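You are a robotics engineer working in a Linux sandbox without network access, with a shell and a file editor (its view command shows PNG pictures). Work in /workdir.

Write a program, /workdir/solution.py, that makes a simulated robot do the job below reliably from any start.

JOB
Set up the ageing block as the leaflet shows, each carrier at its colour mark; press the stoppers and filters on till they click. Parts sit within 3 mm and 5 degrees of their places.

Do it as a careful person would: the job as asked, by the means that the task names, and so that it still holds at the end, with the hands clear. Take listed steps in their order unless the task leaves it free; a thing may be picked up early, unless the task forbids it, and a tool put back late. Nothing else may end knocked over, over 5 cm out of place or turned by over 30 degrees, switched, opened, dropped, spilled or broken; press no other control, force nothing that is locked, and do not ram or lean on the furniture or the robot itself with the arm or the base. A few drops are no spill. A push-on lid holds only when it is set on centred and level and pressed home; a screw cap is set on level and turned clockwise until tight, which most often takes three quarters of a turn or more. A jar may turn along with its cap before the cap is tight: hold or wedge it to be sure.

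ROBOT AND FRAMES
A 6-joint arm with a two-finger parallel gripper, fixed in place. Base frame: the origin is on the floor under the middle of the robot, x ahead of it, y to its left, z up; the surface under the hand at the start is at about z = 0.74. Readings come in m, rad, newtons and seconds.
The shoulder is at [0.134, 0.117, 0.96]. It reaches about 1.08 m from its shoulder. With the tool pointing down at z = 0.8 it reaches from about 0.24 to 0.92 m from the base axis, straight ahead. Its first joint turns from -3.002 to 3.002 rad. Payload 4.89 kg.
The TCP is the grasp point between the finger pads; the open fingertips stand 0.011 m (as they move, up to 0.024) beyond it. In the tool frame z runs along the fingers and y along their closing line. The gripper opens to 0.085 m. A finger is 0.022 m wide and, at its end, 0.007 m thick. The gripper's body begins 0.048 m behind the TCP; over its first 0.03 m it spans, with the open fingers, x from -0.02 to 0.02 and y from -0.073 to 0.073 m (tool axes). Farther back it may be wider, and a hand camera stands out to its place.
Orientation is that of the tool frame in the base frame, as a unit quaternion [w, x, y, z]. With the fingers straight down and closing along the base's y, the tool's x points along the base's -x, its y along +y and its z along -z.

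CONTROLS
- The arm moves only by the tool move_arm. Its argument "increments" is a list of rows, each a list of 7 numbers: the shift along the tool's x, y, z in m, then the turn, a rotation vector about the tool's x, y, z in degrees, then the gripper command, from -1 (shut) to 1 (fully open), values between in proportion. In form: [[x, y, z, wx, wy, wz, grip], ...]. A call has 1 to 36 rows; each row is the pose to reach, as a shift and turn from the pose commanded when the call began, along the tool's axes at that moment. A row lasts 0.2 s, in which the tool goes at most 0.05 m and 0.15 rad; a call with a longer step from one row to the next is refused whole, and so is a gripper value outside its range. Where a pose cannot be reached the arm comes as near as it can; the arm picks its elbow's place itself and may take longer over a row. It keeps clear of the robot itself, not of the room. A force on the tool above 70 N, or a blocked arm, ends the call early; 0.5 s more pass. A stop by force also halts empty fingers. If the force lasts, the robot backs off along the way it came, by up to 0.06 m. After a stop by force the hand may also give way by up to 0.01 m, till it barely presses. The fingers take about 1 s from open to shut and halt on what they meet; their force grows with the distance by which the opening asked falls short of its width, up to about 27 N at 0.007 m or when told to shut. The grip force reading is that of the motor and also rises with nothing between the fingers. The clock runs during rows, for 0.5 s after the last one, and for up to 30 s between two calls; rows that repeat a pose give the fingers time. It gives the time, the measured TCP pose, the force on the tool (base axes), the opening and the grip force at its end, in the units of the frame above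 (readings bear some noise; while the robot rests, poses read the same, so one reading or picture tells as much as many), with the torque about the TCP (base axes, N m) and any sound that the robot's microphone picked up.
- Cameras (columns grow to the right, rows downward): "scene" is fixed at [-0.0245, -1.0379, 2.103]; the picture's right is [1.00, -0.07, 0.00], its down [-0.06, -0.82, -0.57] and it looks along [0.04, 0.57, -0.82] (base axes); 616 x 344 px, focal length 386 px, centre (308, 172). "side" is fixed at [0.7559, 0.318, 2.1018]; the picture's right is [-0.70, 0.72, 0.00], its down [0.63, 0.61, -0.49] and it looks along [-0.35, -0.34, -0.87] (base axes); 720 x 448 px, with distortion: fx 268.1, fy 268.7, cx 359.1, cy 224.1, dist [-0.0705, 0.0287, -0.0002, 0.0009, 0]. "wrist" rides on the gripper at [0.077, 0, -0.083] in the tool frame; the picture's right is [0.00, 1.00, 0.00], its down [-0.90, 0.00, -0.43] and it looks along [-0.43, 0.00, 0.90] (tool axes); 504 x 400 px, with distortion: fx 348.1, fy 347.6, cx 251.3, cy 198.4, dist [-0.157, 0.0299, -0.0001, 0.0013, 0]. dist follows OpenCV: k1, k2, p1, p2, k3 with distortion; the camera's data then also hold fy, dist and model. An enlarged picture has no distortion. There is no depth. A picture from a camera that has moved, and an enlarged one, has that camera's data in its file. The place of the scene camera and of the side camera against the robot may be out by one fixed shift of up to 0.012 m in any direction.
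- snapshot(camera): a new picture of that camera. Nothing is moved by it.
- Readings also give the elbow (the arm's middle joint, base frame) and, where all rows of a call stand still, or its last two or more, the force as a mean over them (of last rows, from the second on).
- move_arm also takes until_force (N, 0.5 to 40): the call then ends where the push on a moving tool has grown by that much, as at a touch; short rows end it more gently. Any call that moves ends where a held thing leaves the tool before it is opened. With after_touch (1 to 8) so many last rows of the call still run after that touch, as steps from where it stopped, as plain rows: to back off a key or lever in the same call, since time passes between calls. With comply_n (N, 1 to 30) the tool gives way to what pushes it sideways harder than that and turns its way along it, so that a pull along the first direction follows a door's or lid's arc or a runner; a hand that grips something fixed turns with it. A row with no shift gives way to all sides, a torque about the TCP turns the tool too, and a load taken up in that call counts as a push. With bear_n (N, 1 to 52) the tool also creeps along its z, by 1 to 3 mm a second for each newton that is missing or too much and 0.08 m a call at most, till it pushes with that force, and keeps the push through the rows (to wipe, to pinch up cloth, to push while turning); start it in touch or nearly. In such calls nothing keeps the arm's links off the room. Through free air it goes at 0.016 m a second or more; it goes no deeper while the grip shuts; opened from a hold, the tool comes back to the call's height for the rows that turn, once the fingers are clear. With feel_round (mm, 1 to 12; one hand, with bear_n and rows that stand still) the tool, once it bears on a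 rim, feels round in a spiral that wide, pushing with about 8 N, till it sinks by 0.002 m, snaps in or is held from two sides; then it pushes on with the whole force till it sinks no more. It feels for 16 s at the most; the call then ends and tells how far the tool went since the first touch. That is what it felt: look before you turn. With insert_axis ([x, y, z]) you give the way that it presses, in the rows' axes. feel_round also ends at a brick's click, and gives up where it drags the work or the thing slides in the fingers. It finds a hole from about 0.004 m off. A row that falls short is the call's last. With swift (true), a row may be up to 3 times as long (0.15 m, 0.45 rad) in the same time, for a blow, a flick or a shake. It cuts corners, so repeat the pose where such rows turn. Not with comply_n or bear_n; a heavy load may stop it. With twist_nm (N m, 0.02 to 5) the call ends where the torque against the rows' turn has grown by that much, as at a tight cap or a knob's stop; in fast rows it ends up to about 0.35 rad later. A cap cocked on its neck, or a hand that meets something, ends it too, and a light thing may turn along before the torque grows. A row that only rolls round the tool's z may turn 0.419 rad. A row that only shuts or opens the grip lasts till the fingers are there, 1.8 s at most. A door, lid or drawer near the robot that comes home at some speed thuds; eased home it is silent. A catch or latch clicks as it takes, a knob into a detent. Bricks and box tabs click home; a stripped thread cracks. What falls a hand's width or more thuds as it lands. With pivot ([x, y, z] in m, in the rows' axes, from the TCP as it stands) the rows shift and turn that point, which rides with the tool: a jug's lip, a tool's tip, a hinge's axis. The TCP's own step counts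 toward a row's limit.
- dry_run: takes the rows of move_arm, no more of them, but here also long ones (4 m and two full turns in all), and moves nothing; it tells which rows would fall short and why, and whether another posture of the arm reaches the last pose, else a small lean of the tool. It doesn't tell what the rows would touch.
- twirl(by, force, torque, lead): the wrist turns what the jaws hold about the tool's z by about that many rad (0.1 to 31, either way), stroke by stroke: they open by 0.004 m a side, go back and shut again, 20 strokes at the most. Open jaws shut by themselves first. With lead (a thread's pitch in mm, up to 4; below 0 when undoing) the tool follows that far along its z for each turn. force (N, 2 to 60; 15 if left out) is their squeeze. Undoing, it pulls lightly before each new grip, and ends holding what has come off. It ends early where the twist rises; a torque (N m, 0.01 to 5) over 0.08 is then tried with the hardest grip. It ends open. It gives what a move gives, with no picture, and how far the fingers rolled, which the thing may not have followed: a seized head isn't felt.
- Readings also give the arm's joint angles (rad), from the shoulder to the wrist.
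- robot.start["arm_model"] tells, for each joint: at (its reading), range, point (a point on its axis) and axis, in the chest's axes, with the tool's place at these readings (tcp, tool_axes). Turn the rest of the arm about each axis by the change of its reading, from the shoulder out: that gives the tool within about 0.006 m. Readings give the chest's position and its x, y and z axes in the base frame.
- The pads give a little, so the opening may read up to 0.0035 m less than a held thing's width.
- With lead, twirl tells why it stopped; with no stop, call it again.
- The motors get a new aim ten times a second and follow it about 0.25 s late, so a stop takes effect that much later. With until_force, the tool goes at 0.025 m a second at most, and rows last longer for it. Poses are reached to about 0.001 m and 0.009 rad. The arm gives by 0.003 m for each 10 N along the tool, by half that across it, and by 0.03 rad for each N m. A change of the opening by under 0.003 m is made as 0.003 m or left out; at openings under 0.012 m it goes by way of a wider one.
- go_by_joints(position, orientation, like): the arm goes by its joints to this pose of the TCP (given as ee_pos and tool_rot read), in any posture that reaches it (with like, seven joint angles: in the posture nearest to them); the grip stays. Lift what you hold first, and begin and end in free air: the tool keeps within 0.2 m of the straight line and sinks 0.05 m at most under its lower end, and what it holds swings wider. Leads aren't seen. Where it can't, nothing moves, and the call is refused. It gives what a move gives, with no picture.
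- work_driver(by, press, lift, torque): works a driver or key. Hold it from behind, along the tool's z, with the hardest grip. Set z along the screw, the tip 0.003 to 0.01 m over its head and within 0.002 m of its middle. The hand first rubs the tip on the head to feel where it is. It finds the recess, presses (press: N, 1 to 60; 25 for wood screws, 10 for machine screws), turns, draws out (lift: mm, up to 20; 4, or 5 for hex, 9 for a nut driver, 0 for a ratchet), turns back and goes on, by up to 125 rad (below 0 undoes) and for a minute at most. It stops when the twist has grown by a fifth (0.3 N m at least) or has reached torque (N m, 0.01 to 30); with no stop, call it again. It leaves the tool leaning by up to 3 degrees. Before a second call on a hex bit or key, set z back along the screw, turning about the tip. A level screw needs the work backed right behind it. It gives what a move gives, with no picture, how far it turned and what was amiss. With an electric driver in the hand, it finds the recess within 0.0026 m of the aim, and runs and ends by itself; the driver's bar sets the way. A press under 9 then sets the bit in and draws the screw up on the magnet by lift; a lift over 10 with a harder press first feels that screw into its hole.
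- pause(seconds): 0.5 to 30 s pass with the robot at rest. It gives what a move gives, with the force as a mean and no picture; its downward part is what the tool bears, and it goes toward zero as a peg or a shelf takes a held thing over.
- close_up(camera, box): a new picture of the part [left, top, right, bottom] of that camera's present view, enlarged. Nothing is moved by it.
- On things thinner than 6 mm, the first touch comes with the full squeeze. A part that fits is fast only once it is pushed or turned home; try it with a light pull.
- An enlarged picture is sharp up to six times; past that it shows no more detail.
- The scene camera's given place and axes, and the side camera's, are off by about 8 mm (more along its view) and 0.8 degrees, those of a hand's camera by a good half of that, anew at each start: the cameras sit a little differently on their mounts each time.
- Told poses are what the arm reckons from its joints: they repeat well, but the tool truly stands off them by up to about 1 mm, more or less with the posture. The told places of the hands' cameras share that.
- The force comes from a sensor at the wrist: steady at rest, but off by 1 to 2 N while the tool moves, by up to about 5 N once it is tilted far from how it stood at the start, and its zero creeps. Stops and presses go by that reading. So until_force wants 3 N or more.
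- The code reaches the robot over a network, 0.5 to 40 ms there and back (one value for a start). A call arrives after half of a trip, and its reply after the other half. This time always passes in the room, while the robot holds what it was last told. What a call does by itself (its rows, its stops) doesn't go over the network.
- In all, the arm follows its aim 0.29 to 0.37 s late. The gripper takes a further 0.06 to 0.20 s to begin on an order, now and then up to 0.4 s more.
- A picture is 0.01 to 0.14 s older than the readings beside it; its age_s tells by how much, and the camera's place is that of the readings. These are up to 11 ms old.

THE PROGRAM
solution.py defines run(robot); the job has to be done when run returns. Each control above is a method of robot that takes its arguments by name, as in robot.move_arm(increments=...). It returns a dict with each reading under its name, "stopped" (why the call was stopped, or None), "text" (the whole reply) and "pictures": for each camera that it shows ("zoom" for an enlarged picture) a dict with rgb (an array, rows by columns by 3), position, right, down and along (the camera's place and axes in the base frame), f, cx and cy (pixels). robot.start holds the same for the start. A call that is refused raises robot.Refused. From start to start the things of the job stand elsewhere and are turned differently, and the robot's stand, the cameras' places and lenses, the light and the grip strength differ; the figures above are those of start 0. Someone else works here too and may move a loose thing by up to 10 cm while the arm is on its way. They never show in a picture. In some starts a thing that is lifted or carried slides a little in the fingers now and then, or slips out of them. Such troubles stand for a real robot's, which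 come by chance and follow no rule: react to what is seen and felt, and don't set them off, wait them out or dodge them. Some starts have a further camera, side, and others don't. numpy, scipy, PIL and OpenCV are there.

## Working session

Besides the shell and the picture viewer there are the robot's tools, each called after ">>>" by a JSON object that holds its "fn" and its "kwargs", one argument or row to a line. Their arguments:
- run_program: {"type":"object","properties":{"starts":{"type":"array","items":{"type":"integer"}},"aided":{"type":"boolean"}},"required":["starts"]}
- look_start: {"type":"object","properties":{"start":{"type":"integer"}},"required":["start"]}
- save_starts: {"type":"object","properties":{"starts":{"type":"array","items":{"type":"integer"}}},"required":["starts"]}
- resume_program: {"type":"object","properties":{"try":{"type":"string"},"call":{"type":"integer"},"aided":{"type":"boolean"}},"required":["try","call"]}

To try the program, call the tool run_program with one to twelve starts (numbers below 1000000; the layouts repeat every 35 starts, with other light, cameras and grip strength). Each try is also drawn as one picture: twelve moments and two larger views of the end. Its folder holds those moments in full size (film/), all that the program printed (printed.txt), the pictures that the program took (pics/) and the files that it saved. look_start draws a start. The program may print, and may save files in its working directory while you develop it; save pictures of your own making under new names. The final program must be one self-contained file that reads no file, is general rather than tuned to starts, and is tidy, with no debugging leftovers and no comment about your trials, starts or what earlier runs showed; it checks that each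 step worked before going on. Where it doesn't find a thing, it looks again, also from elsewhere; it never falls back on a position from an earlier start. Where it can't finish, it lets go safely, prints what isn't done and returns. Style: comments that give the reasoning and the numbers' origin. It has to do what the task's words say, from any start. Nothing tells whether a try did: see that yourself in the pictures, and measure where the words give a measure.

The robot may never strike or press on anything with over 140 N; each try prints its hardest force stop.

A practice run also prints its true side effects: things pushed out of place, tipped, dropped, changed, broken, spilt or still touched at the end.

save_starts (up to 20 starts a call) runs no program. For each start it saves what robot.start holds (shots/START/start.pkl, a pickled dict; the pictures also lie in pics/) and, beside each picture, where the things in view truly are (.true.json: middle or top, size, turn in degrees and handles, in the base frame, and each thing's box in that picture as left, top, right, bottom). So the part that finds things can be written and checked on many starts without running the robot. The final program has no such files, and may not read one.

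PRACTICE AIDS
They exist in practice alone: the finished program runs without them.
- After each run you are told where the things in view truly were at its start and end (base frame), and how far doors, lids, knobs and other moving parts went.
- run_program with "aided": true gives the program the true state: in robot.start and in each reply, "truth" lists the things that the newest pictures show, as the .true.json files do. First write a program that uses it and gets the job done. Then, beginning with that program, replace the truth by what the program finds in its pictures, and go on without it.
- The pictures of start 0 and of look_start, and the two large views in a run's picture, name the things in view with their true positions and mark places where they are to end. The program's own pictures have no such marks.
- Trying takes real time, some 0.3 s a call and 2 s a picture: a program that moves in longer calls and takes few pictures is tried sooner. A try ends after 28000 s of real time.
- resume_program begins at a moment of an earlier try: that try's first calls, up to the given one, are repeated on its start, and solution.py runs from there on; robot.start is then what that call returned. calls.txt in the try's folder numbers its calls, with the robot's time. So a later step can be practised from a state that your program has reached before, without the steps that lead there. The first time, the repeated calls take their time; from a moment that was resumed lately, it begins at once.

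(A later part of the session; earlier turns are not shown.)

>>> {"fn": "run_program", "kwargs": {
  "starts": [14,15,16,17,18,19,20,21,22,23,24,25],
  "aided": true
}}

```text
start 14: the program ran to its end; ended at 130 s after 100 calls; force stops 0; side effects: none; picture: runs/010_start14/film.png
truly, at the start (base frame, m): ageing block middle [0.815, -0.148, 0.768], turned -87.0 degrees; ageing tube middle [0.88, 0.078, 0.755], turned 89.0 degrees; specimen carrier middle [0.743, -0.426, 0.823], turned -98.0 degrees; ageing tube middle [0.641, -0.168, 0.795], turned -116.0 degrees; specimen carrier middle [0.734, -0.496, 0.823], turned -98.0 degrees; ageing tube middle [0.603, 0.13, 0.795], turned 114.0 degrees; specimen carrier middle [0.753, -0.357, 0.823], turned -98.0 degrees; dial thermometer middle [0.851, -0.422, 0.749], turned -159.0 degrees; bored stopper middle [0.834, 0.112, 0.754], turned 85.0 degrees; air filter middle [0.849, -0.334, 0.752], turned -29.0 degrees; bored stopper middle [0.602, 0.021, 0.754], turned 101.0 degrees; air filter middle [0.601, -0.532, 0.76], turned 84.0 degrees; bored stopper middle [0.629, -0.104, 0.754], turned -127.0 degrees; air filter middle [0.939, -0.452, 0.752], turned -83.0 degrees; carrier board middle [0.695, -0.45, 0.759], turned -98.0 degrees
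truly, at the end (base frame, m): ageing block middle [0.815, -0.148, 0.768], turned -87.0 degrees; ageing tube middle [0.88, 0.078, 0.755], turned 89.0 degrees; specimen carrier middle [0.743, -0.426, 0.823], turned -98.0 degrees; ageing tube middle [0.641, -0.168, 0.795], turned -116.0 degrees; specimen carrier middle [0.734, -0.496, 0.823], turned -98.0 degrees; ageing tube middle [0.603, 0.13, 0.795], turned 114.0 degrees; specimen carrier middle [0.753, -0.357, 0.823], turned -98.0 degrees; dial thermometer middle [0.851, -0.422, 0.749], turned -159.0 degrees; bored stopper middle [0.834, 0.112, 0.754], turned 85.0 degrees; air filter middle [0.849, -0.334, 0.752], turned -29.0 degrees; bored stopper middle [0.602, 0.021, 0.754], turned 101.0 degrees; air filter middle [0.601, -0.532, 0.76], turned 84.0 degrees; bored stopper middle [0.629, -0.104, 0.754], turned -127.0 degrees; air filter middle [0.939, -0.452, 0.752], turned -83.0 degrees; tube board middle [0.72, 0.112, 0.759], turned -90.0 degrees; brown kit box lid flap middle [0.74, 0.277, 0.741], turned to 0.0 degrees (shut 90.0, open 0.0)
truly, parts that move: brown kit box lid turns from 90 (shut) to 0 (open) degrees: 0 at the start, 0 to 0 on the way, 0 at the end; brown kit box right lid wing turns from 90 (shut) to 0 (open) degrees: 0 at the start, 0 to 0 on the way, 0 at the end; brown kit box lid flap turns from 90 (shut) to 0 (open) degrees: 0 at the start, 0 to 0 on the way, 0 at the end
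13 7 [ 0.8156 -0.1483  0.7967] [-3.4  3.2 -1.   8.2  5.7 -5.8] 59

start 15: the program ran to its end; ended at 122 s after 100 calls; force stops 0; side effects: none; picture: runs/010_start15/film.png
truly, at the start (base frame, m): ageing block middle [0.733, -0.247, 0.768], turned -92.0 degrees; ageing tube middle [0.54, 0.067, 0.795], turned -94.0 degrees; specimen carrier middle [0.667, -0.511, 0.823], turned -89.0 degrees; ageing tube middle [0.543, 0.009, 0.795], turned -136.0 degrees; specimen carrier middle [0.668, -0.581, 0.823], turned -89.0 degrees; ageing tube middle [0.595, -0.17, 0.795], turned -76.0 degrees; specimen carrier middle [0.666, -0.441, 0.823], turned -89.0 degrees; dial thermometer middle [0.758, -0.423, 0.749], turned 76.0 degrees; bored stopper middle [0.65, 0.011, 0.762], turned -170.0 degrees; air filter middle [0.795, -0.574, 0.752], turned -61.0 degrees; bored stopper middle [0.584, -0.332, 0.754], turned -66.0 degrees; air filter middle [0.755, -0.486, 0.752], turned -102.0 degrees; bored stopper middle [0.533, -0.093, 0.754], turned -49.0 degrees; air filter middle [0.78, -0.662, 0.752], turned -6.0 degrees; tube board middle [0.689, 0.016, 0.759], turned -88.0 degrees; brown kit box lid flap middle [0.69, 0.177, 0.741], turned to 0.0 degrees (shut 90.0, open 0.0)
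truly, at the end (base frame, m): ageing block middle [0.733, -0.247, 0.768], turned -92.0 degrees; ageing tube middle [0.54, 0.067, 0.795], turned -94.0 degrees; specimen carrier middle [0.667, -0.511, 0.823], turned -89.0 degrees; ageing tube middle [0.543, 0.009, 0.795], turned -136.0 degrees; specimen carrier middle [0.668, -0.581, 0.823], turned -89.0 degrees; ageing tube middle [0.595, -0.17, 0.795], turned -76.0 degrees; specimen carrier middle [0.666, -0.441, 0.823], turned -89.0 degrees; dial thermometer middle [0.758, -0.423, 0.749], turned 76.0 degrees; bored stopper middle [0.65, 0.011, 0.762], turned -170.0 degrees; air filter middle [0.795, -0.574, 0.752], turned -61.0 degrees; bored stopper middle [0.584, -0.332, 0.754], turned -66.0 degrees; air filter middle [0.755, -0.486, 0.752], turned -102.0 degrees; bored stopper middle [0.533, -0.093, 0.754], turned -49.0 degrees; air filter middle [0.78, -0.662, 0.752], turned -6.0 degrees; brown kit box right lid wing middle [0.582, 0.277, 0.741], turned to 0.0 degrees (shut 90.0, open 0.0); brown kit box lid flap middle [0.69, 0.177, 0.741], turned to 0.0 degrees (shut 90.0, open 0.0)
truly, parts that move: brown kit box lid flap turns from 90 (shut) to 0 (open) degrees: 0 at the start, 0 to 0 on the way, 0 at the end; brown kit box left lid wing turns from 90 (shut) to 0 (open) degrees: 0 at the start, 0 to 0 on the way, 0 at the end; brown kit box lid turns from 90 (shut) to 0 (open) degrees: 0 at the start, 0 to 0 on the way, 0 at the end; brown kit box right lid wing turns from 90 (shut) to 0 (open) degrees: 0 at the start, 0 to 0 on the way, 0 at the end
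13 7 [ 0.7333 -0.2483  0.7971] [ 3.3  4.6  8.9  1.8 -1.9 -3.9] 65

start 16: the program ran to its end; ended at 188 s after 121 calls; force stops 0; side effects: none; picture: runs/010_start16/film.png
truly, at the start (base frame, m): ageing block middle [0.662, 0.046, 0.768], turned 164.0 degrees; ageing tube middle [0.742, 0.179, 0.795], turned 142.0 degrees; specimen carrier middle [0.715, -0.167, 0.823], turned -90.0 degrees; ageing tube middle [0.509, 0.433, 0.756], turned -88.0 degrees; specimen carrier middle [0.715, -0.237, 0.823], turned -90.0 degrees; ageing tube middle [0.546, 0.326, 0.795], turned -162.0 degrees; specimen carrier middle [0.715, -0.097, 0.823], turned -90.0 degrees; dial thermometer middle [0.804, -0.287, 0.749], turned 42.0 degrees; bored stopper middle [0.78, 0.355, 0.754], turned 79.0 degrees; air filter middle [0.887, -0.171, 0.752], turned -56.0 degrees; bored stopper middle [0.617, 0.178, 0.754], turned 118.0 degrees; air filter middle [0.657, -0.22, 0.76], turned 77.0 degrees; bored stopper middle [0.77, 0.422, 0.756], turned 16.0 degrees; air filter middle [0.536, -0.13, 0.752], turned -164.0 degrees; carrier board middle [0.67, -0.197, 0.759], turned -90.0 degrees; blue plug middle [0.606, -0.401, 0.746], turned 1.0 degrees
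truly, at the end (base frame, m): ageing block middle [0.662, 0.046, 0.768], turned 164.0 degrees; ageing tube middle [0.742, 0.179, 0.795], turned 142.0 degrees; specimen carrier middle [0.715, -0.167, 0.823], turned -90.0 degrees; ageing tube middle [0.509, 0.433, 0.756], turned -88.0 degrees; specimen carrier middle [0.715, -0.237, 0.823], turned -90.0 degrees; ageing tube middle [0.546, 0.326, 0.795], turned -162.0 degrees; specimen carrier middle [0.715, -0.097, 0.823], turned -90.0 degrees; dial thermometer middle [0.804, -0.287, 0.749], turned 42.0 degrees; bored stopper middle [0.78, 0.355, 0.754], turned 79.0 degrees; air filter middle [0.887, -0.171, 0.752], turned -56.0 degrees; bored stopper middle [0.617, 0.178, 0.754], turned 118.0 degrees; air filter middle [0.657, -0.22, 0.76], turned 77.0 degrees; bored stopper middle [0.77, 0.422, 0.756], turned 16.0 degrees; air filter middle [0.536, -0.13, 0.752], turned -164.0 degrees; brown kit box right lid wing middle [0.582, 0.627, 0.741], turned to 0.0 degrees (shut 90.0, open 0.0); tube board middle [0.67, 0.362, 0.759], turned -90.0 degrees
truly, parts that move: brown kit box lid flap turns from 90 (shut) to 0 (open) degrees: 0 at the start, 0 to 0 on the way, 0 at the end; brown kit box right lid wing turns from 90 (shut) to 0 (open) degrees: 0 at the start, 0 to 0 on the way, 0 at the end
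13 7 [0.663  0.0461 0.7968] [-1.6 -1.1  6.7 -9.9  3.2  2.9] 80

start 17: the program ran to its end; ended at 122 s after 100 calls; force stops 0; side effects: none; picture: runs/010_start17/film.png
truly, at the start (base frame, m): ageing block middle [0.8, -0.211, 0.768], turned -80.0 degrees; ageing tube middle [0.89, 0.036, 0.795], turned 11.0 degrees; specimen carrier middle [0.815, -0.467, 0.823], turned -90.0 degrees; ageing tube middle [0.74, 0.126, 0.803], turned 139.0 degrees; specimen carrier middle [0.815, -0.537, 0.823], turned -90.0 degrees; ageing tube middle [0.65, -0.311, 0.795], turned -86.0 degrees; specimen carrier middle [0.815, -0.397, 0.823], turned -90.0 degrees; dial thermometer middle [0.641, -0.427, 0.749], turned 24.0 degrees; bored stopper middle [0.655, 0.051, 0.754], turned -107.0 degrees; air filter middle [0.714, -0.622, 0.76], turned -98.0 degrees; bored stopper middle [0.645, -0.135, 0.754], turned 8.0 degrees; air filter middle [0.874, -0.422, 0.752], turned 149.0 degrees; bored stopper middle [0.96, -0.013, 0.754], turned 121.0 degrees; air filter middle [0.892, -0.494, 0.752], turned -179.0 degrees
truly, at the end (base frame, m): ageing block middle [0.8, -0.211, 0.768], turned -80.0 degrees; ageing tube middle [0.89, 0.036, 0.795], turned 11.0 degrees; specimen carrier middle [0.815, -0.467, 0.823], turned -90.0 degrees; ageing tube middle [0.74, 0.126, 0.803], turned 139.0 degrees; specimen carrier middle [0.815, -0.537, 0.823], turned -90.0 degrees; ageing tube middle [0.65, -0.311, 0.795], turned -86.0 degrees; specimen carrier middle [0.815, -0.397, 0.823], turned -90.0 degrees; dial thermometer middle [0.641, -0.427, 0.749], turned 24.0 degrees; bored stopper middle [0.655, 0.051, 0.754], turned -107.0 degrees; air filter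 middle [0.714, -0.622, 0.76], turned -98.0 degrees; bored stopper middle [0.645, -0.135, 0.754], turned 8.0 degrees; air filter middle [0.874, -0.422, 0.752], turned 149.0 degrees; bored stopper middle [0.96, -0.013, 0.754], turned 121.0 degrees; air filter middle [0.892, -0.494, 0.752], turned -179.0 degrees; tube board middle [0.77, 0.062, 0.759], turned -90.0 degrees; brown kit box lid flap middle [0.79, 0.227, 0.741], turned to 0.0 degrees (shut 90.0, open 0.0)
truly, parts that move: brown kit box right lid wing turns from 90 (shut) to 0 (open) degrees: 0 at the start, 0 to 0 on the way, 0 at the end; brown kit box lid turns from 90 (shut) to 0 (open) degrees: 0 at the start, 0 to 0 on the way, 0 at the end; brown kit box lid flap turns from 90 (shut) to 0 (open) degrees: 0 at the start, 0 to 0 on the way, 0 at the end
13 7 [ 0.802  -0.2109  0.7977] [ 0.7 -0.2  2.8 -1.2  3.   4.2] 66

start 18: the program ran to its end; ended at 126 s after 100 calls; force stops 0; side effects: none; picture: runs/010_start18/film.png
truly, at the start (base frame, m): ageing block middle [0.791, -0.205, 0.768], turned -93.0 degrees; ageing tube middle [0.663, 0.145, 0.795], turned 21.0 degrees; specimen carrier middle [0.807, -0.472, 0.823], turned -90.0 degrees; ageing tube middle [0.643, -0.058, 0.795], turned 6.0 degrees; specimen carrier middle [0.807, -0.542, 0.823], turned -90.0 degrees; ageing tube middle [0.733, 0.136, 0.803], turned 0.0 degrees; specimen carrier middle [0.807, -0.402, 0.823], turned -90.0 degrees; dial thermometer middle [0.638, -0.652, 0.749], turned 151.0 degrees; bored stopper middle [0.677, -0.22, 0.754], turned 157.0 degrees; air filter middle [0.809, -0.707, 0.752], turned 170.0 degrees; bored stopper middle [0.635, -0.005, 0.754], turned -83.0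 degrees; air filter middle [0.633, -0.502, 0.752], turned -170.0 degrees; bored stopper middle [0.882, -0.029, 0.756], turned 78.0 degrees; air filter middle [0.876, -0.395, 0.752], turned 54.0 degrees
truly, at the end (base frame, m): ageing block middle [0.791, -0.205, 0.768], turned -93.0 degrees; ageing tube middle [0.663, 0.145, 0.795], turned 21.0 degrees; specimen carrier middle [0.807, -0.472, 0.823], turned -90.0 degrees; ageing tube middle [0.643, -0.058, 0.795], turned 6.0 degrees; specimen carrier middle [0.807, -0.542, 0.823], turned -90.0 degrees; ageing tube middle [0.733, 0.136, 0.803], turned 0.0 degrees; specimen carrier middle [0.807, -0.402, 0.823], turned -90.0 degrees; dial thermometer middle [0.638, -0.652, 0.749], turned 151.0 degrees; bored stopper middle [0.677, -0.22, 0.754], turned 157.0 degrees; air filter middle [0.809, -0.707, 0.752], turned 170.0 degrees; bored stopper middle [0.635, -0.005, 0.754], turned -83.0 degrees; air filter middle [0.633, -0.502, 0.752], turned -170.0 degrees; bored stopper middle [0.882, -0.029, 0.756], turned 78.0 degrees; air filter middle [0.876, -0.395, 0.752], turned 54.0 degrees; brown kit box right lid wing middle [0.682, 0.327, 0.741], turned to 0.0 degrees (shut 90.0, open 0.0); brown kit box lid flap middle [0.79, 0.227, 0.741], turned to 0.0 degrees (shut 90.0, open 0.0)
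truly, parts that move: brown kit box right lid wing turns from 90 (shut) to 0 (open) degrees: 0 at the start, 0 to 0 on the way, 0 at the end; brown kit box lid turns from 90 (shut) to 0 (open) degrees: 0 at the start, 0 to 0 on the way, 0 at the end; brown kit box lid flap turns from 90 (shut) to 0 (open) degrees: 0 at the start, 0 to 0 on the way, 0 at the end
13 7 [ 0.7917 -0.2039  0.7975] [-2.2 -0.  -8.3  3.5 10.5  3.2] 63

start 19: the program ran to its end; ended at 122 s after 102 calls; force stops 0; side effects: none; picture: runs/010_start19/film.png
truly, at the start (base frame, m): ageing block middle [0.863, -0.217, 0.768], turned -87.0 degrees; ageing tube middle [0.771, -0.049, 0.803], turned 169.0 degrees; specimen carrier middle [0.799, -0.482, 0.823], turned -87.0 degrees; ageing tube middle [0.627, 0.055, 0.755], turned -95.0 degrees; specimen carrier middle [0.802, -0.552, 0.823], turned -87.0 degrees; ageing tube middle [0.736, -0.326, 0.795], turned -150.0 degrees; specimen carrier middle [0.795, -0.412, 0.823], turned -87.0 degrees; dial thermometer middle [0.894, -0.669, 0.749], turned -139.0 degrees; bored stopper middle [0.645, 0.116, 0.754], turned -47.0 degrees; air filter middle [0.718, -0.485, 0.76], turned 172.0 degrees; bored stopper middle [0.644, -0.151, 0.754], turned 85.0 degrees; air filter middle [0.938, -0.568, 0.752], turned 134.0 degrees; bored stopper middle [0.661, -0.216, 0.754], turned 89.0 degrees; air filter middle [0.895, -0.46, 0.752], turned 175.0 degrees; tube board middle [0.778, 0.048, 0.759], turned -91.0 degrees; brown kit box lid flap middle [0.79, 0.227, 0.741], turned to 0.0 degrees (shut 90.0, open 0.0)
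truly, at the end (base frame, m): ageing block middle [0.863, -0.217, 0.768], turned -87.0 degrees; ageing tube middle [0.771, -0.049, 0.803], turned 169.0 degrees; specimen carrier middle [0.799, -0.482, 0.823], turned -87.0 degrees; ageing tube middle [0.627, 0.055, 0.755], turned -95.0 degrees; specimen carrier middle [0.802, -0.552, 0.823], turned -87.0 degrees; ageing tube middle [0.736, -0.326, 0.795], turned -150.0 degrees; specimen carrier middle [0.795, -0.412, 0.823], turned -87.0 degrees; dial thermometer middle [0.894, -0.669, 0.749], turned -139.0 degrees; bored stopper middle [0.645, 0.116, 0.754], turned -47.0 degrees; air filter middle [0.718, -0.485, 0.76], turned 172.0 degrees; bored stopper middle [0.644, -0.151, 0.754], turned 85.0 degrees; air filter middle [0.938, -0.568, 0.752], turned 134.0 degrees; bored stopper middle [0.661, -0.216, 0.754], turned 89.0 degrees; air filter middle [0.895, -0.46, 0.752], turned 175.0 degrees; brown kit box right lid wing middle [0.682, 0.327, 0.741], turned to 0.0 degrees (shut 90.0, open 0.0); brown kit box lid flap middle [0.79, 0.227, 0.741], turned to 0.0 degrees (shut 90.0, open 0.0)
truly, parts that move: brown kit box lid flap turns from 90 (shut) to 0 (open) degrees: 0 at the start, 0 to 0 on the way, 0 at the end; brown kit box right lid wing turns from 90 (shut) to 0 (open) degrees: 0 at the start, 0 to 0 on the way, 0 at the end; brown kit box lid turns from 90 (shut) to 0 (open) degrees: 0 at the start, 0 to 0 on the way, 0 at the end
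13 7 [ 0.8645 -0.2165  0.7973] [ 1.2  1.6 -3.5  4.4  2.9  1.4] 67

start 20: the program ran to its end; ended at 133 s after 104 calls; force stops 0; side effects: none; picture: runs/010_start20/film.png
truly, at the start (base frame, m): ageing block middle [0.762, -0.171, 0.768], turned -173.0 degrees; ageing tube middle [0.651, 0.186, 0.795], turned 122.0 degrees; specimen carrier middle [0.816, -0.384, 0.823], turned -91.0 degrees; ageing tube middle [0.853, 0.006, 0.795], turned 8.0 degrees; specimen carrier middle [0.814, -0.454, 0.823], turned -91.0 degrees; ageing tube middle [0.726, 0.077, 0.803], turned 3.0 degrees; specimen carrier middle [0.817, -0.314, 0.823], turned -91.0 degrees; dial thermometer middle [0.657, -0.389, 0.753], turned 86.0 degrees; bored stopper middle [0.641, 0.087, 0.754], turned -102.0 degrees; air filter middle [0.647, -0.324, 0.752], turned -169.0 degrees; bored stopper middle [0.745, 0.217, 0.762], turned 33.0 degrees; air filter middle [0.941, -0.435, 0.752], turned -136.0 degrees; bored stopper middle [0.892, 0.145, 0.754], turned -100.0 degrees; air filter middle [0.771, -0.495, 0.76], turned 32.0 degrees
truly, at the end (base frame, m): ageing block middle [0.762, -0.171, 0.768], turned -173.0 degrees; ageing tube middle [0.651, 0.186, 0.795], turned 122.0 degrees; specimen carrier middle [0.816, -0.384, 0.823], turned -91.0 degrees; ageing tube middle [0.853, 0.006, 0.795], turned 8.0 degrees; specimen carrier middle [0.814, -0.454, 0.823], turned -91.0 degrees; ageing tube middle [0.726, 0.077, 0.803], turned 3.0 degrees; specimen carrier middle [0.817, -0.314, 0.823], turned -91.0 degrees; dial thermometer middle [0.657, -0.389, 0.753], turned 86.0 degrees; bored stopper middle [0.641, 0.087, 0.754], turned -102.0 degrees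; air filter middle [0.647, -0.324, 0.752], turned -169.0 degrees; bored stopper middle [0.745, 0.217, 0.762], turned 33.0 degrees; air filter middle [0.941, -0.435, 0.752], turned -136.0 degrees; bored stopper middle [0.892, 0.145, 0.754], turned -100.0 degrees; air filter middle [0.771, -0.495, 0.76], turned 32.0 degrees; tube board middle [0.77, 0.162, 0.759], turned -90.0 degrees; brown kit box lid flap middle [0.79, 0.327, 0.741], turned to 0.0 degrees (shut 90.0, open 0.0)
truly, parts that move: brown kit box lid flap turns from 90 (shut) to 0 (open) degrees: 0 at the start, 0 to 0 on the way, 0 at the end; brown kit box right lid wing turns from 90 (shut) to 0 (open) degrees: 0 at the start, 0 to 0 on the way, 0 at the end
13 7 [ 0.7618 -0.1708  0.7965] [-3.7  5.1  4.2  3.9 -0.2 -4. ] 67

start 21: the program ran to its end; ended at 134 s after 104 calls; force stops 0; side effects: none; picture: runs/010_start21/film.png
truly, at the start (base frame, m): ageing block middle [0.827, 0.003, 0.768], turned -94.0 degrees; ageing tube middle [0.769, 0.264, 0.803], turned 154.0 degrees; specimen carrier middle [0.815, -0.267, 0.823], turned -90.0 degrees; ageing tube middle [0.694, 0.029, 0.795], turned -138.0 degrees; specimen carrier middle [0.815, -0.337, 0.823], turned -90.0 degrees; ageing tube middle [0.643, 0.094, 0.795], turned -152.0 degrees; specimen carrier middle [0.815, -0.197, 0.823], turned -90.0 degrees; dial thermometer middle [0.645, -0.256, 0.749], turned 170.0 degrees; bored stopper middle [0.647, 0.179, 0.754], turned -70.0 degrees; air filter middle [0.759, -0.423, 0.76], turned -9.0 degrees; bored stopper middle [0.642, 0.26, 0.754], turned 168.0 degrees; air filter middle [0.894, -0.298, 0.752], turned 146.0 degrees; bored stopper middle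 [0.713, 0.095, 0.754], turned 159.0 degrees; air filter middle [0.867, -0.244, 0.752], turned 163.0 degrees
truly, at the end (base frame, m): ageing block middle [0.827, 0.003, 0.768], turned -94.0 degrees; ageing tube middle [0.769, 0.264, 0.803], turned 154.0 degrees; specimen carrier middle [0.815, -0.267, 0.823], turned -90.0 degrees; ageing tube middle [0.694, 0.029, 0.795], turned -138.0 degrees; specimen carrier middle [0.815, -0.337, 0.823], turned -90.0 degrees; ageing tube middle [0.643, 0.094, 0.795], turned -152.0 degrees; specimen carrier middle [0.815, -0.197, 0.823], turned -90.0 degrees; dial thermometer middle [0.645, -0.256, 0.749], turned 170.0 degrees; bored stopper middle [0.647, 0.179, 0.754], turned -70.0 degrees; air filter middle [0.759, -0.423, 0.76], turned -9.0 degrees; bored stopper middle [0.642, 0.26, 0.754], turned 168.0 degrees; air filter middle [0.894, -0.298, 0.752], turned 146.0 degrees; bored stopper middle [0.713, 0.095, 0.754], turned 159.0 degrees; air filter middle [0.867, -0.244, 0.752], turned 163.0 degrees; tube board middle [0.77, 0.262, 0.759], turned -90.0 degrees; brown kit box right lid wing middle [0.682, 0.527, 0.741], turned to 0.0 degrees (shut 90.0, open 0.0)
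truly, parts that move: brown kit box right lid wing turns from 90 (shut) to 0 (open) degrees: 0 at the start, 0 to 0 on the way, 0 at the end; brown kit box right back ear turns from 90 (shut) to 0 (open) degrees: 0 at the start, 0 to 0 on the way, 0 at the end; brown kit box lid flap turns from 90 (shut) to 0 (open) degrees: 0 at the start, 0 to 0 on the way, 0 at the end
13 7 [0.827  0.0042 0.7967] [ 1.2 -0.7  5.  -0.4 -6.3 -2.2] 68

start 22: the program ran to its end; ended at 122 s after 100 calls; force stops 0; side effects: none; picture: runs/010_start22/film.png
truly, at the start (base frame, m): ageing block middle [0.843, -0.164, 0.768], turned 87.0 degrees; ageing tube middle [0.88, 0.186, 0.795], turned 35.0 degrees; specimen carrier middle [0.815, -0.417, 0.823], turned -90.0 degrees; ageing tube middle [0.9, 0.065, 0.795], turned -41.0 degrees; specimen carrier middle [0.815, -0.487, 0.823], turned -90.0 degrees; ageing tube middle [0.642, 0.105, 0.795], turned -32.0 degrees; specimen carrier middle [0.815, -0.347, 0.823], turned -90.0 degrees; dial thermometer middle [0.92, -0.46, 0.749], turned 4.0 degrees; bored stopper middle [0.721, -0.067, 0.754], turned 120.0 degrees; air filter middle [0.638, -0.485, 0.752], turned 59.0 degrees; bored stopper middle [0.735, -0.139, 0.754], turned 158.0 degrees; air filter middle [0.819, -0.593, 0.752], turned 127.0 degrees; bored stopper middle [0.662, -0.13, 0.754], turned -167.0 degrees; tube board middle [0.77, 0.112, 0.759], turned -90.0 degrees
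truly, at the end (base frame, m): ageing block middle [0.843, -0.164, 0.768], turned 87.0 degrees; ageing tube middle [0.88, 0.186, 0.795], turned 35.0 degrees; specimen carrier middle [0.815, -0.417, 0.823], turned -90.0 degrees; ageing tube middle [0.9, 0.065, 0.795], turned -41.0 degrees; specimen carrier middle [0.815, -0.487, 0.823], turned -90.0 degrees; ageing tube middle [0.642, 0.105, 0.795], turned -32.0 degrees; specimen carrier middle [0.815, -0.347, 0.823], turned -90.0 degrees; dial thermometer middle [0.92, -0.46, 0.749], turned 4.0 degrees; bored stopper middle [0.721, -0.067, 0.754], turned 120.0 degrees; air filter middle [0.638, -0.485, 0.752], turned 59.0 degrees; bored stopper middle [0.735, -0.139, 0.754], turned 158.0 degrees; air filter middle [0.819, -0.593, 0.752], turned 127.0 degrees; bored stopper middle [0.662, -0.13, 0.754], turned -167.0 degrees; brown kit box lid flap middle [0.79, 0.277, 0.741], turned to 0.0 degrees (shut 90.0, open 0.0); tube board middle [0.77, 0.112, 0.759], turned -90.0 degrees; blue lab shirt middle [1.018, 0.179, 0.786], its own corners (two of the hem, then the upper outer ends) [[1.117, 0.136, 0.742], [1.085, 0.155, 0.741], [1.115, 0.219, 0.771], [1.114, 0.205, 0.744]], the middle of its top edge [0.96, 0.2, 0.819], 13% lying open
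truly, parts that move: brown kit box right lid wing turns from 90 (shut) to 0 (open) degrees: 0 at the start, 0 to 0 on the way, 0 at the end; brown kit box lid turns from 90 (shut) to 0 (open) degrees: 0 at the start, 0 to 0 on the way, 0 at the end; brown kit box lid flap turns from 90 (shut) to 0 (open) degrees: 0 at the start, 0 to 0 on the way, 0 at the end
13 7 [ 0.8419 -0.164   0.7976] [ 2.5  0.9  4.1  3.4 -2.9 -0. ] 57

start 23: the program ran to its end; ended at 125 s after 102 calls; force stops 0; side effects: none; picture: runs/010_start23/film.png
truly, at the start (base frame, m): ageing block middle [0.665, -0.315, 0.768], turned -128.0 degrees; ageing tube middle [0.688, -0.092, 0.803], turned -118.0 degrees; specimen carrier middle [0.423, -0.457, 0.823], turned -144.0 degrees; ageing tube middle [0.868, -0.218, 0.795], turned 64.0 degrees; specimen carrier middle [0.366, -0.497, 0.823], turned -144.0 degrees; ageing tube middle [0.821, 0.005, 0.803], turned -19.0 degrees; specimen carrier middle [0.48, -0.416, 0.823], turned -144.0 degrees; dial thermometer middle [0.375, -0.366, 0.757], turned -9.0 degrees; bored stopper middle [0.709, -0.008, 0.754], turned 175.0 degrees; air filter middle [0.421, -0.744, 0.752], turned 145.0 degrees; bored stopper middle [0.591, -0.183, 0.754], turned -180.0 degrees; air filter middle [0.471, -0.637, 0.752], turned 57.0 degrees; bored stopper middle [0.506, -0.301, 0.754], turned 28.0 degrees; air filter middle [0.565, -0.479, 0.752], turned 59.0 degrees; tube board middle [0.8, -0.076, 0.759], turned -135.0 degrees; brown kit box lid flap middle [0.931, 0.026, 0.741], turned to 0.0 degrees (shut 90.0, open 0.0)
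truly, at the end (base frame, m): ageing block middle [0.665, -0.315, 0.768], turned -128.0 degrees; ageing tube middle [0.688, -0.092, 0.803], turned -118.0 degrees; specimen carrier middle [0.423, -0.457, 0.823], turned -144.0 degrees; ageing tube middle [0.868, -0.218, 0.795], turned 64.0 degrees; specimen carrier middle [0.366, -0.497, 0.823], turned -144.0 degrees; ageing tube middle [0.821, 0.005, 0.803], turned -19.0 degrees; specimen carrier middle [0.48, -0.416, 0.823], turned -144.0 degrees; dial thermometer middle [0.375, -0.366, 0.757], turned -9.0 degrees; bored stopper middle [0.709, -0.008, 0.754], turned 175.0 degrees; air filter middle [0.421, -0.744, 0.752], turned 145.0 degrees; bored stopper middle [0.591, -0.183, 0.754], turned -180.0 degrees; air filter middle [0.471, -0.637, 0.752], turned 57.0 degrees; bored stopper middle [0.506, -0.301, 0.754], turned 28.0 degrees; air filter middle [0.565, -0.479, 0.752], turned 59.0 degrees; tube board middle [0.8, -0.076, 0.759], turned -135.0 degrees; brown kit box lid flap middle [0.931, 0.026, 0.741], turned to 0.0 degrees (shut 90.0, open 0.0)
truly, parts that move: brown kit box lid flap turns from 90 (shut) to 0 (open) degrees: 0 at the start, 0 to 0 on the way, 0 at the end; brown kit box right lid wing turns from 90 (shut) to 0 (open) degrees: 0 at the start, 0 to 0 on the way, 0 at the end
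13 7 [ 0.6645 -0.3162  0.797 ] [-0.7  1.5 -0.2  1.4 -0.6  0.4] 58

start 24: the program ran to its end; ended at 125 s after 102 calls; force stops 0; side effects: none; picture: runs/010_start24/film.png
truly, at the start (base frame, m): ageing block middle [0.76, -0.203, 0.768], turned -53.0 degrees; ageing tube middle [0.689, -0.007, 0.803], turned 97.0 degrees; specimen carrier middle [0.765, -0.467, 0.823], turned -90.0 degrees; ageing tube middle [0.592, -0.033, 0.795], turned 89.0 degrees; specimen carrier middle [0.765, -0.537, 0.823], turned -90.0 degrees; ageing tube middle [0.719, 0.057, 0.803], turned -30.0 degrees; specimen carrier middle [0.765, -0.397, 0.823], turned -90.0 degrees; dial thermometer middle [0.872, -0.51, 0.749], turned 114.0 degrees; bored stopper middle [0.741, 0.132, 0.762], turned -177.0 degrees; air filter middle [0.768, -0.682, 0.752], turned -16.0 degrees; bored stopper middle [0.615, 0.057, 0.754], turned -42.0 degrees; air filter middle [0.601, -0.638, 0.752], turned 12.0 degrees; bored stopper middle [0.586, 0.147, 0.754], turned -165.0 degrees; air filter middle [0.695, -0.377, 0.76], turned 64.0 degrees; brown kit box right lid wing middle [0.632, 0.327, 0.741], turned to 0.0 degrees (shut 90.0, open 0.0); brown kit box lid flap middle [0.74, 0.227, 0.741], turned to 0.0 degrees (shut 90.0, open 0.0)
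truly, at the end (base frame, m): ageing block middle [0.76, -0.203, 0.768], turned -53.0 degrees; ageing tube middle [0.689, -0.007, 0.803], turned 97.0 degrees; specimen carrier middle [0.765, -0.467, 0.823], turned -90.0 degrees; ageing tube middle [0.592, -0.033, 0.795], turned 89.0 degrees; specimen carrier middle [0.765, -0.537, 0.823], turned -90.0 degrees; ageing tube middle [0.719, 0.057, 0.803], turned -30.0 degrees; specimen carrier middle [0.765, -0.397, 0.823], turned -90.0 degrees; dial thermometer middle [0.872, -0.51, 0.749], turned 114.0 degrees; bored stopper middle [0.741, 0.132, 0.762], turned -177.0 degrees; air filter middle [0.768, -0.682, 0.752], turned -16.0 degrees; bored stopper middle [0.615, 0.057, 0.754], turned -42.0 degrees; air filter middle [0.601, -0.638, 0.752], turned 12.0 degrees; bored stopper middle [0.586, 0.147, 0.754], turned -165.0 degrees; air filter middle [0.695, -0.377, 0.76], turned 64.0 degrees; brown kit box right lid wing middle [0.632, 0.327, 0.741], turned to 0.0 degrees (shut 90.0, open 0.0); brown kit box lid flap middle [0.74, 0.227, 0.741], turned to 0.0 degrees (shut 90.0, open 0.0)
truly, parts that move: brown kit box right lid wing turns from 90 (shut) to 0 (open) degrees: 0 at the start, 0 to 0 on the way, 0 at the end; brown kit box lid flap turns from 90 (shut) to 0 (open) degrees: 0 at the start, 0 to 0 on the way, 0 at the end; brown kit box lid turns from 90 (shut) to 0 (open) degrees: 0 at the start, 0 to 0 on the way, 0 at the end
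13 7 [ 0.7613 -0.204   0.7975] [ 4.7 -0.1 -1.   7.9 -2.7  4.8] 66

start 25: the program ran to its end; ended at 122 s after 100 calls; force stops 0; side effects: none; picture: runs/010_start25/film.png
truly, at the start (base frame, m): ageing block middle [0.823, -0.145, 0.768], turned -95.0 degrees; ageing tube middle [0.878, 0.063, 0.795], turned -18.0 degrees; specimen carrier middle [0.775, -0.405, 0.823], turned -93.0 degrees; ageing tube middle [0.695, 0.121, 0.803], turned 141.0 degrees; specimen carrier middle [0.771, -0.475, 0.823], turned -93.0 degrees; ageing tube middle [0.679, -0.053, 0.795], turned -91.0 degrees; specimen carrier middle [0.78, -0.335, 0.823], turned -93.0 degrees; dial thermometer middle [0.953, -0.535, 0.749], turned 156.0 degrees; bored stopper middle [0.875, 0.143, 0.756], turned 127.0 degrees; air filter middle [0.731, -0.411, 0.76], turned 61.0 degrees; bored stopper middle [0.642, 0.03, 0.754], turned -27.0 degrees; air filter middle [0.931, -0.436, 0.752], turned -147.0 degrees; bored stopper middle [0.658, -0.159, 0.754], turned 70.0 degrees; air filter middle [0.894, -0.325, 0.752], turned -150.0 degrees; tube board middle [0.77, 0.112, 0.759], turned -90.0 degrees
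truly, at the end (base frame, m): ageing block middle [0.823, -0.145, 0.768], turned -95.0 degrees; ageing tube middle [0.878, 0.063, 0.795], turned -18.0 degrees; specimen carrier middle [0.775, -0.405, 0.823], turned -93.0 degrees; ageing tube middle [0.695, 0.121, 0.803], turned 141.0 degrees; specimen carrier middle [0.771, -0.475, 0.823], turned -93.0 degrees; ageing tube middle [0.679, -0.053, 0.795], turned -91.0 degrees; specimen carrier middle [0.78, -0.335, 0.823], turned -93.0 degrees; dial thermometer middle [0.953, -0.535, 0.749], turned 156.0 degrees; bored stopper middle [0.875, 0.143, 0.756], turned 127.0 degrees; air filter middle [0.731, -0.411, 0.76], turned 61.0 degrees; bored stopper middle [0.642, 0.03, 0.754], turned -27.0 degrees; air filter middle [0.931, -0.436, 0.752], turned -147.0 degrees; bored stopper middle [0.658, -0.159, 0.754], turned 70.0 degrees; air filter middle [0.894, -0.325, 0.752], turned -150.0 degrees; tube board middle [0.77, 0.112, 0.759], turned -90.0 degrees; brown kit box lid flap middle [0.79, 0.277, 0.741], turned to 0.0 degrees (shut 90.0, open 0.0)
truly, parts that move: brown kit box right lid wing turns from 90 (shut) to 0 (open) degrees: 0 at the start, 0 to 0 on the way, 0 at the end; brown kit box lid turns from 90 (shut) to 0 (open) degrees: 0 at the start, 0 to 0 on the way, 0 at the end; brown kit box lid flap turns from 90 (shut) to 0 (open) degrees: 0 at the start, 0 to 0 on the way, 0 at the end
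13 7 [ 0.8245 -0.1451  0.7981] [  4.8  -0.2 -10.7   3.6   9.9  -0.4] 57
```

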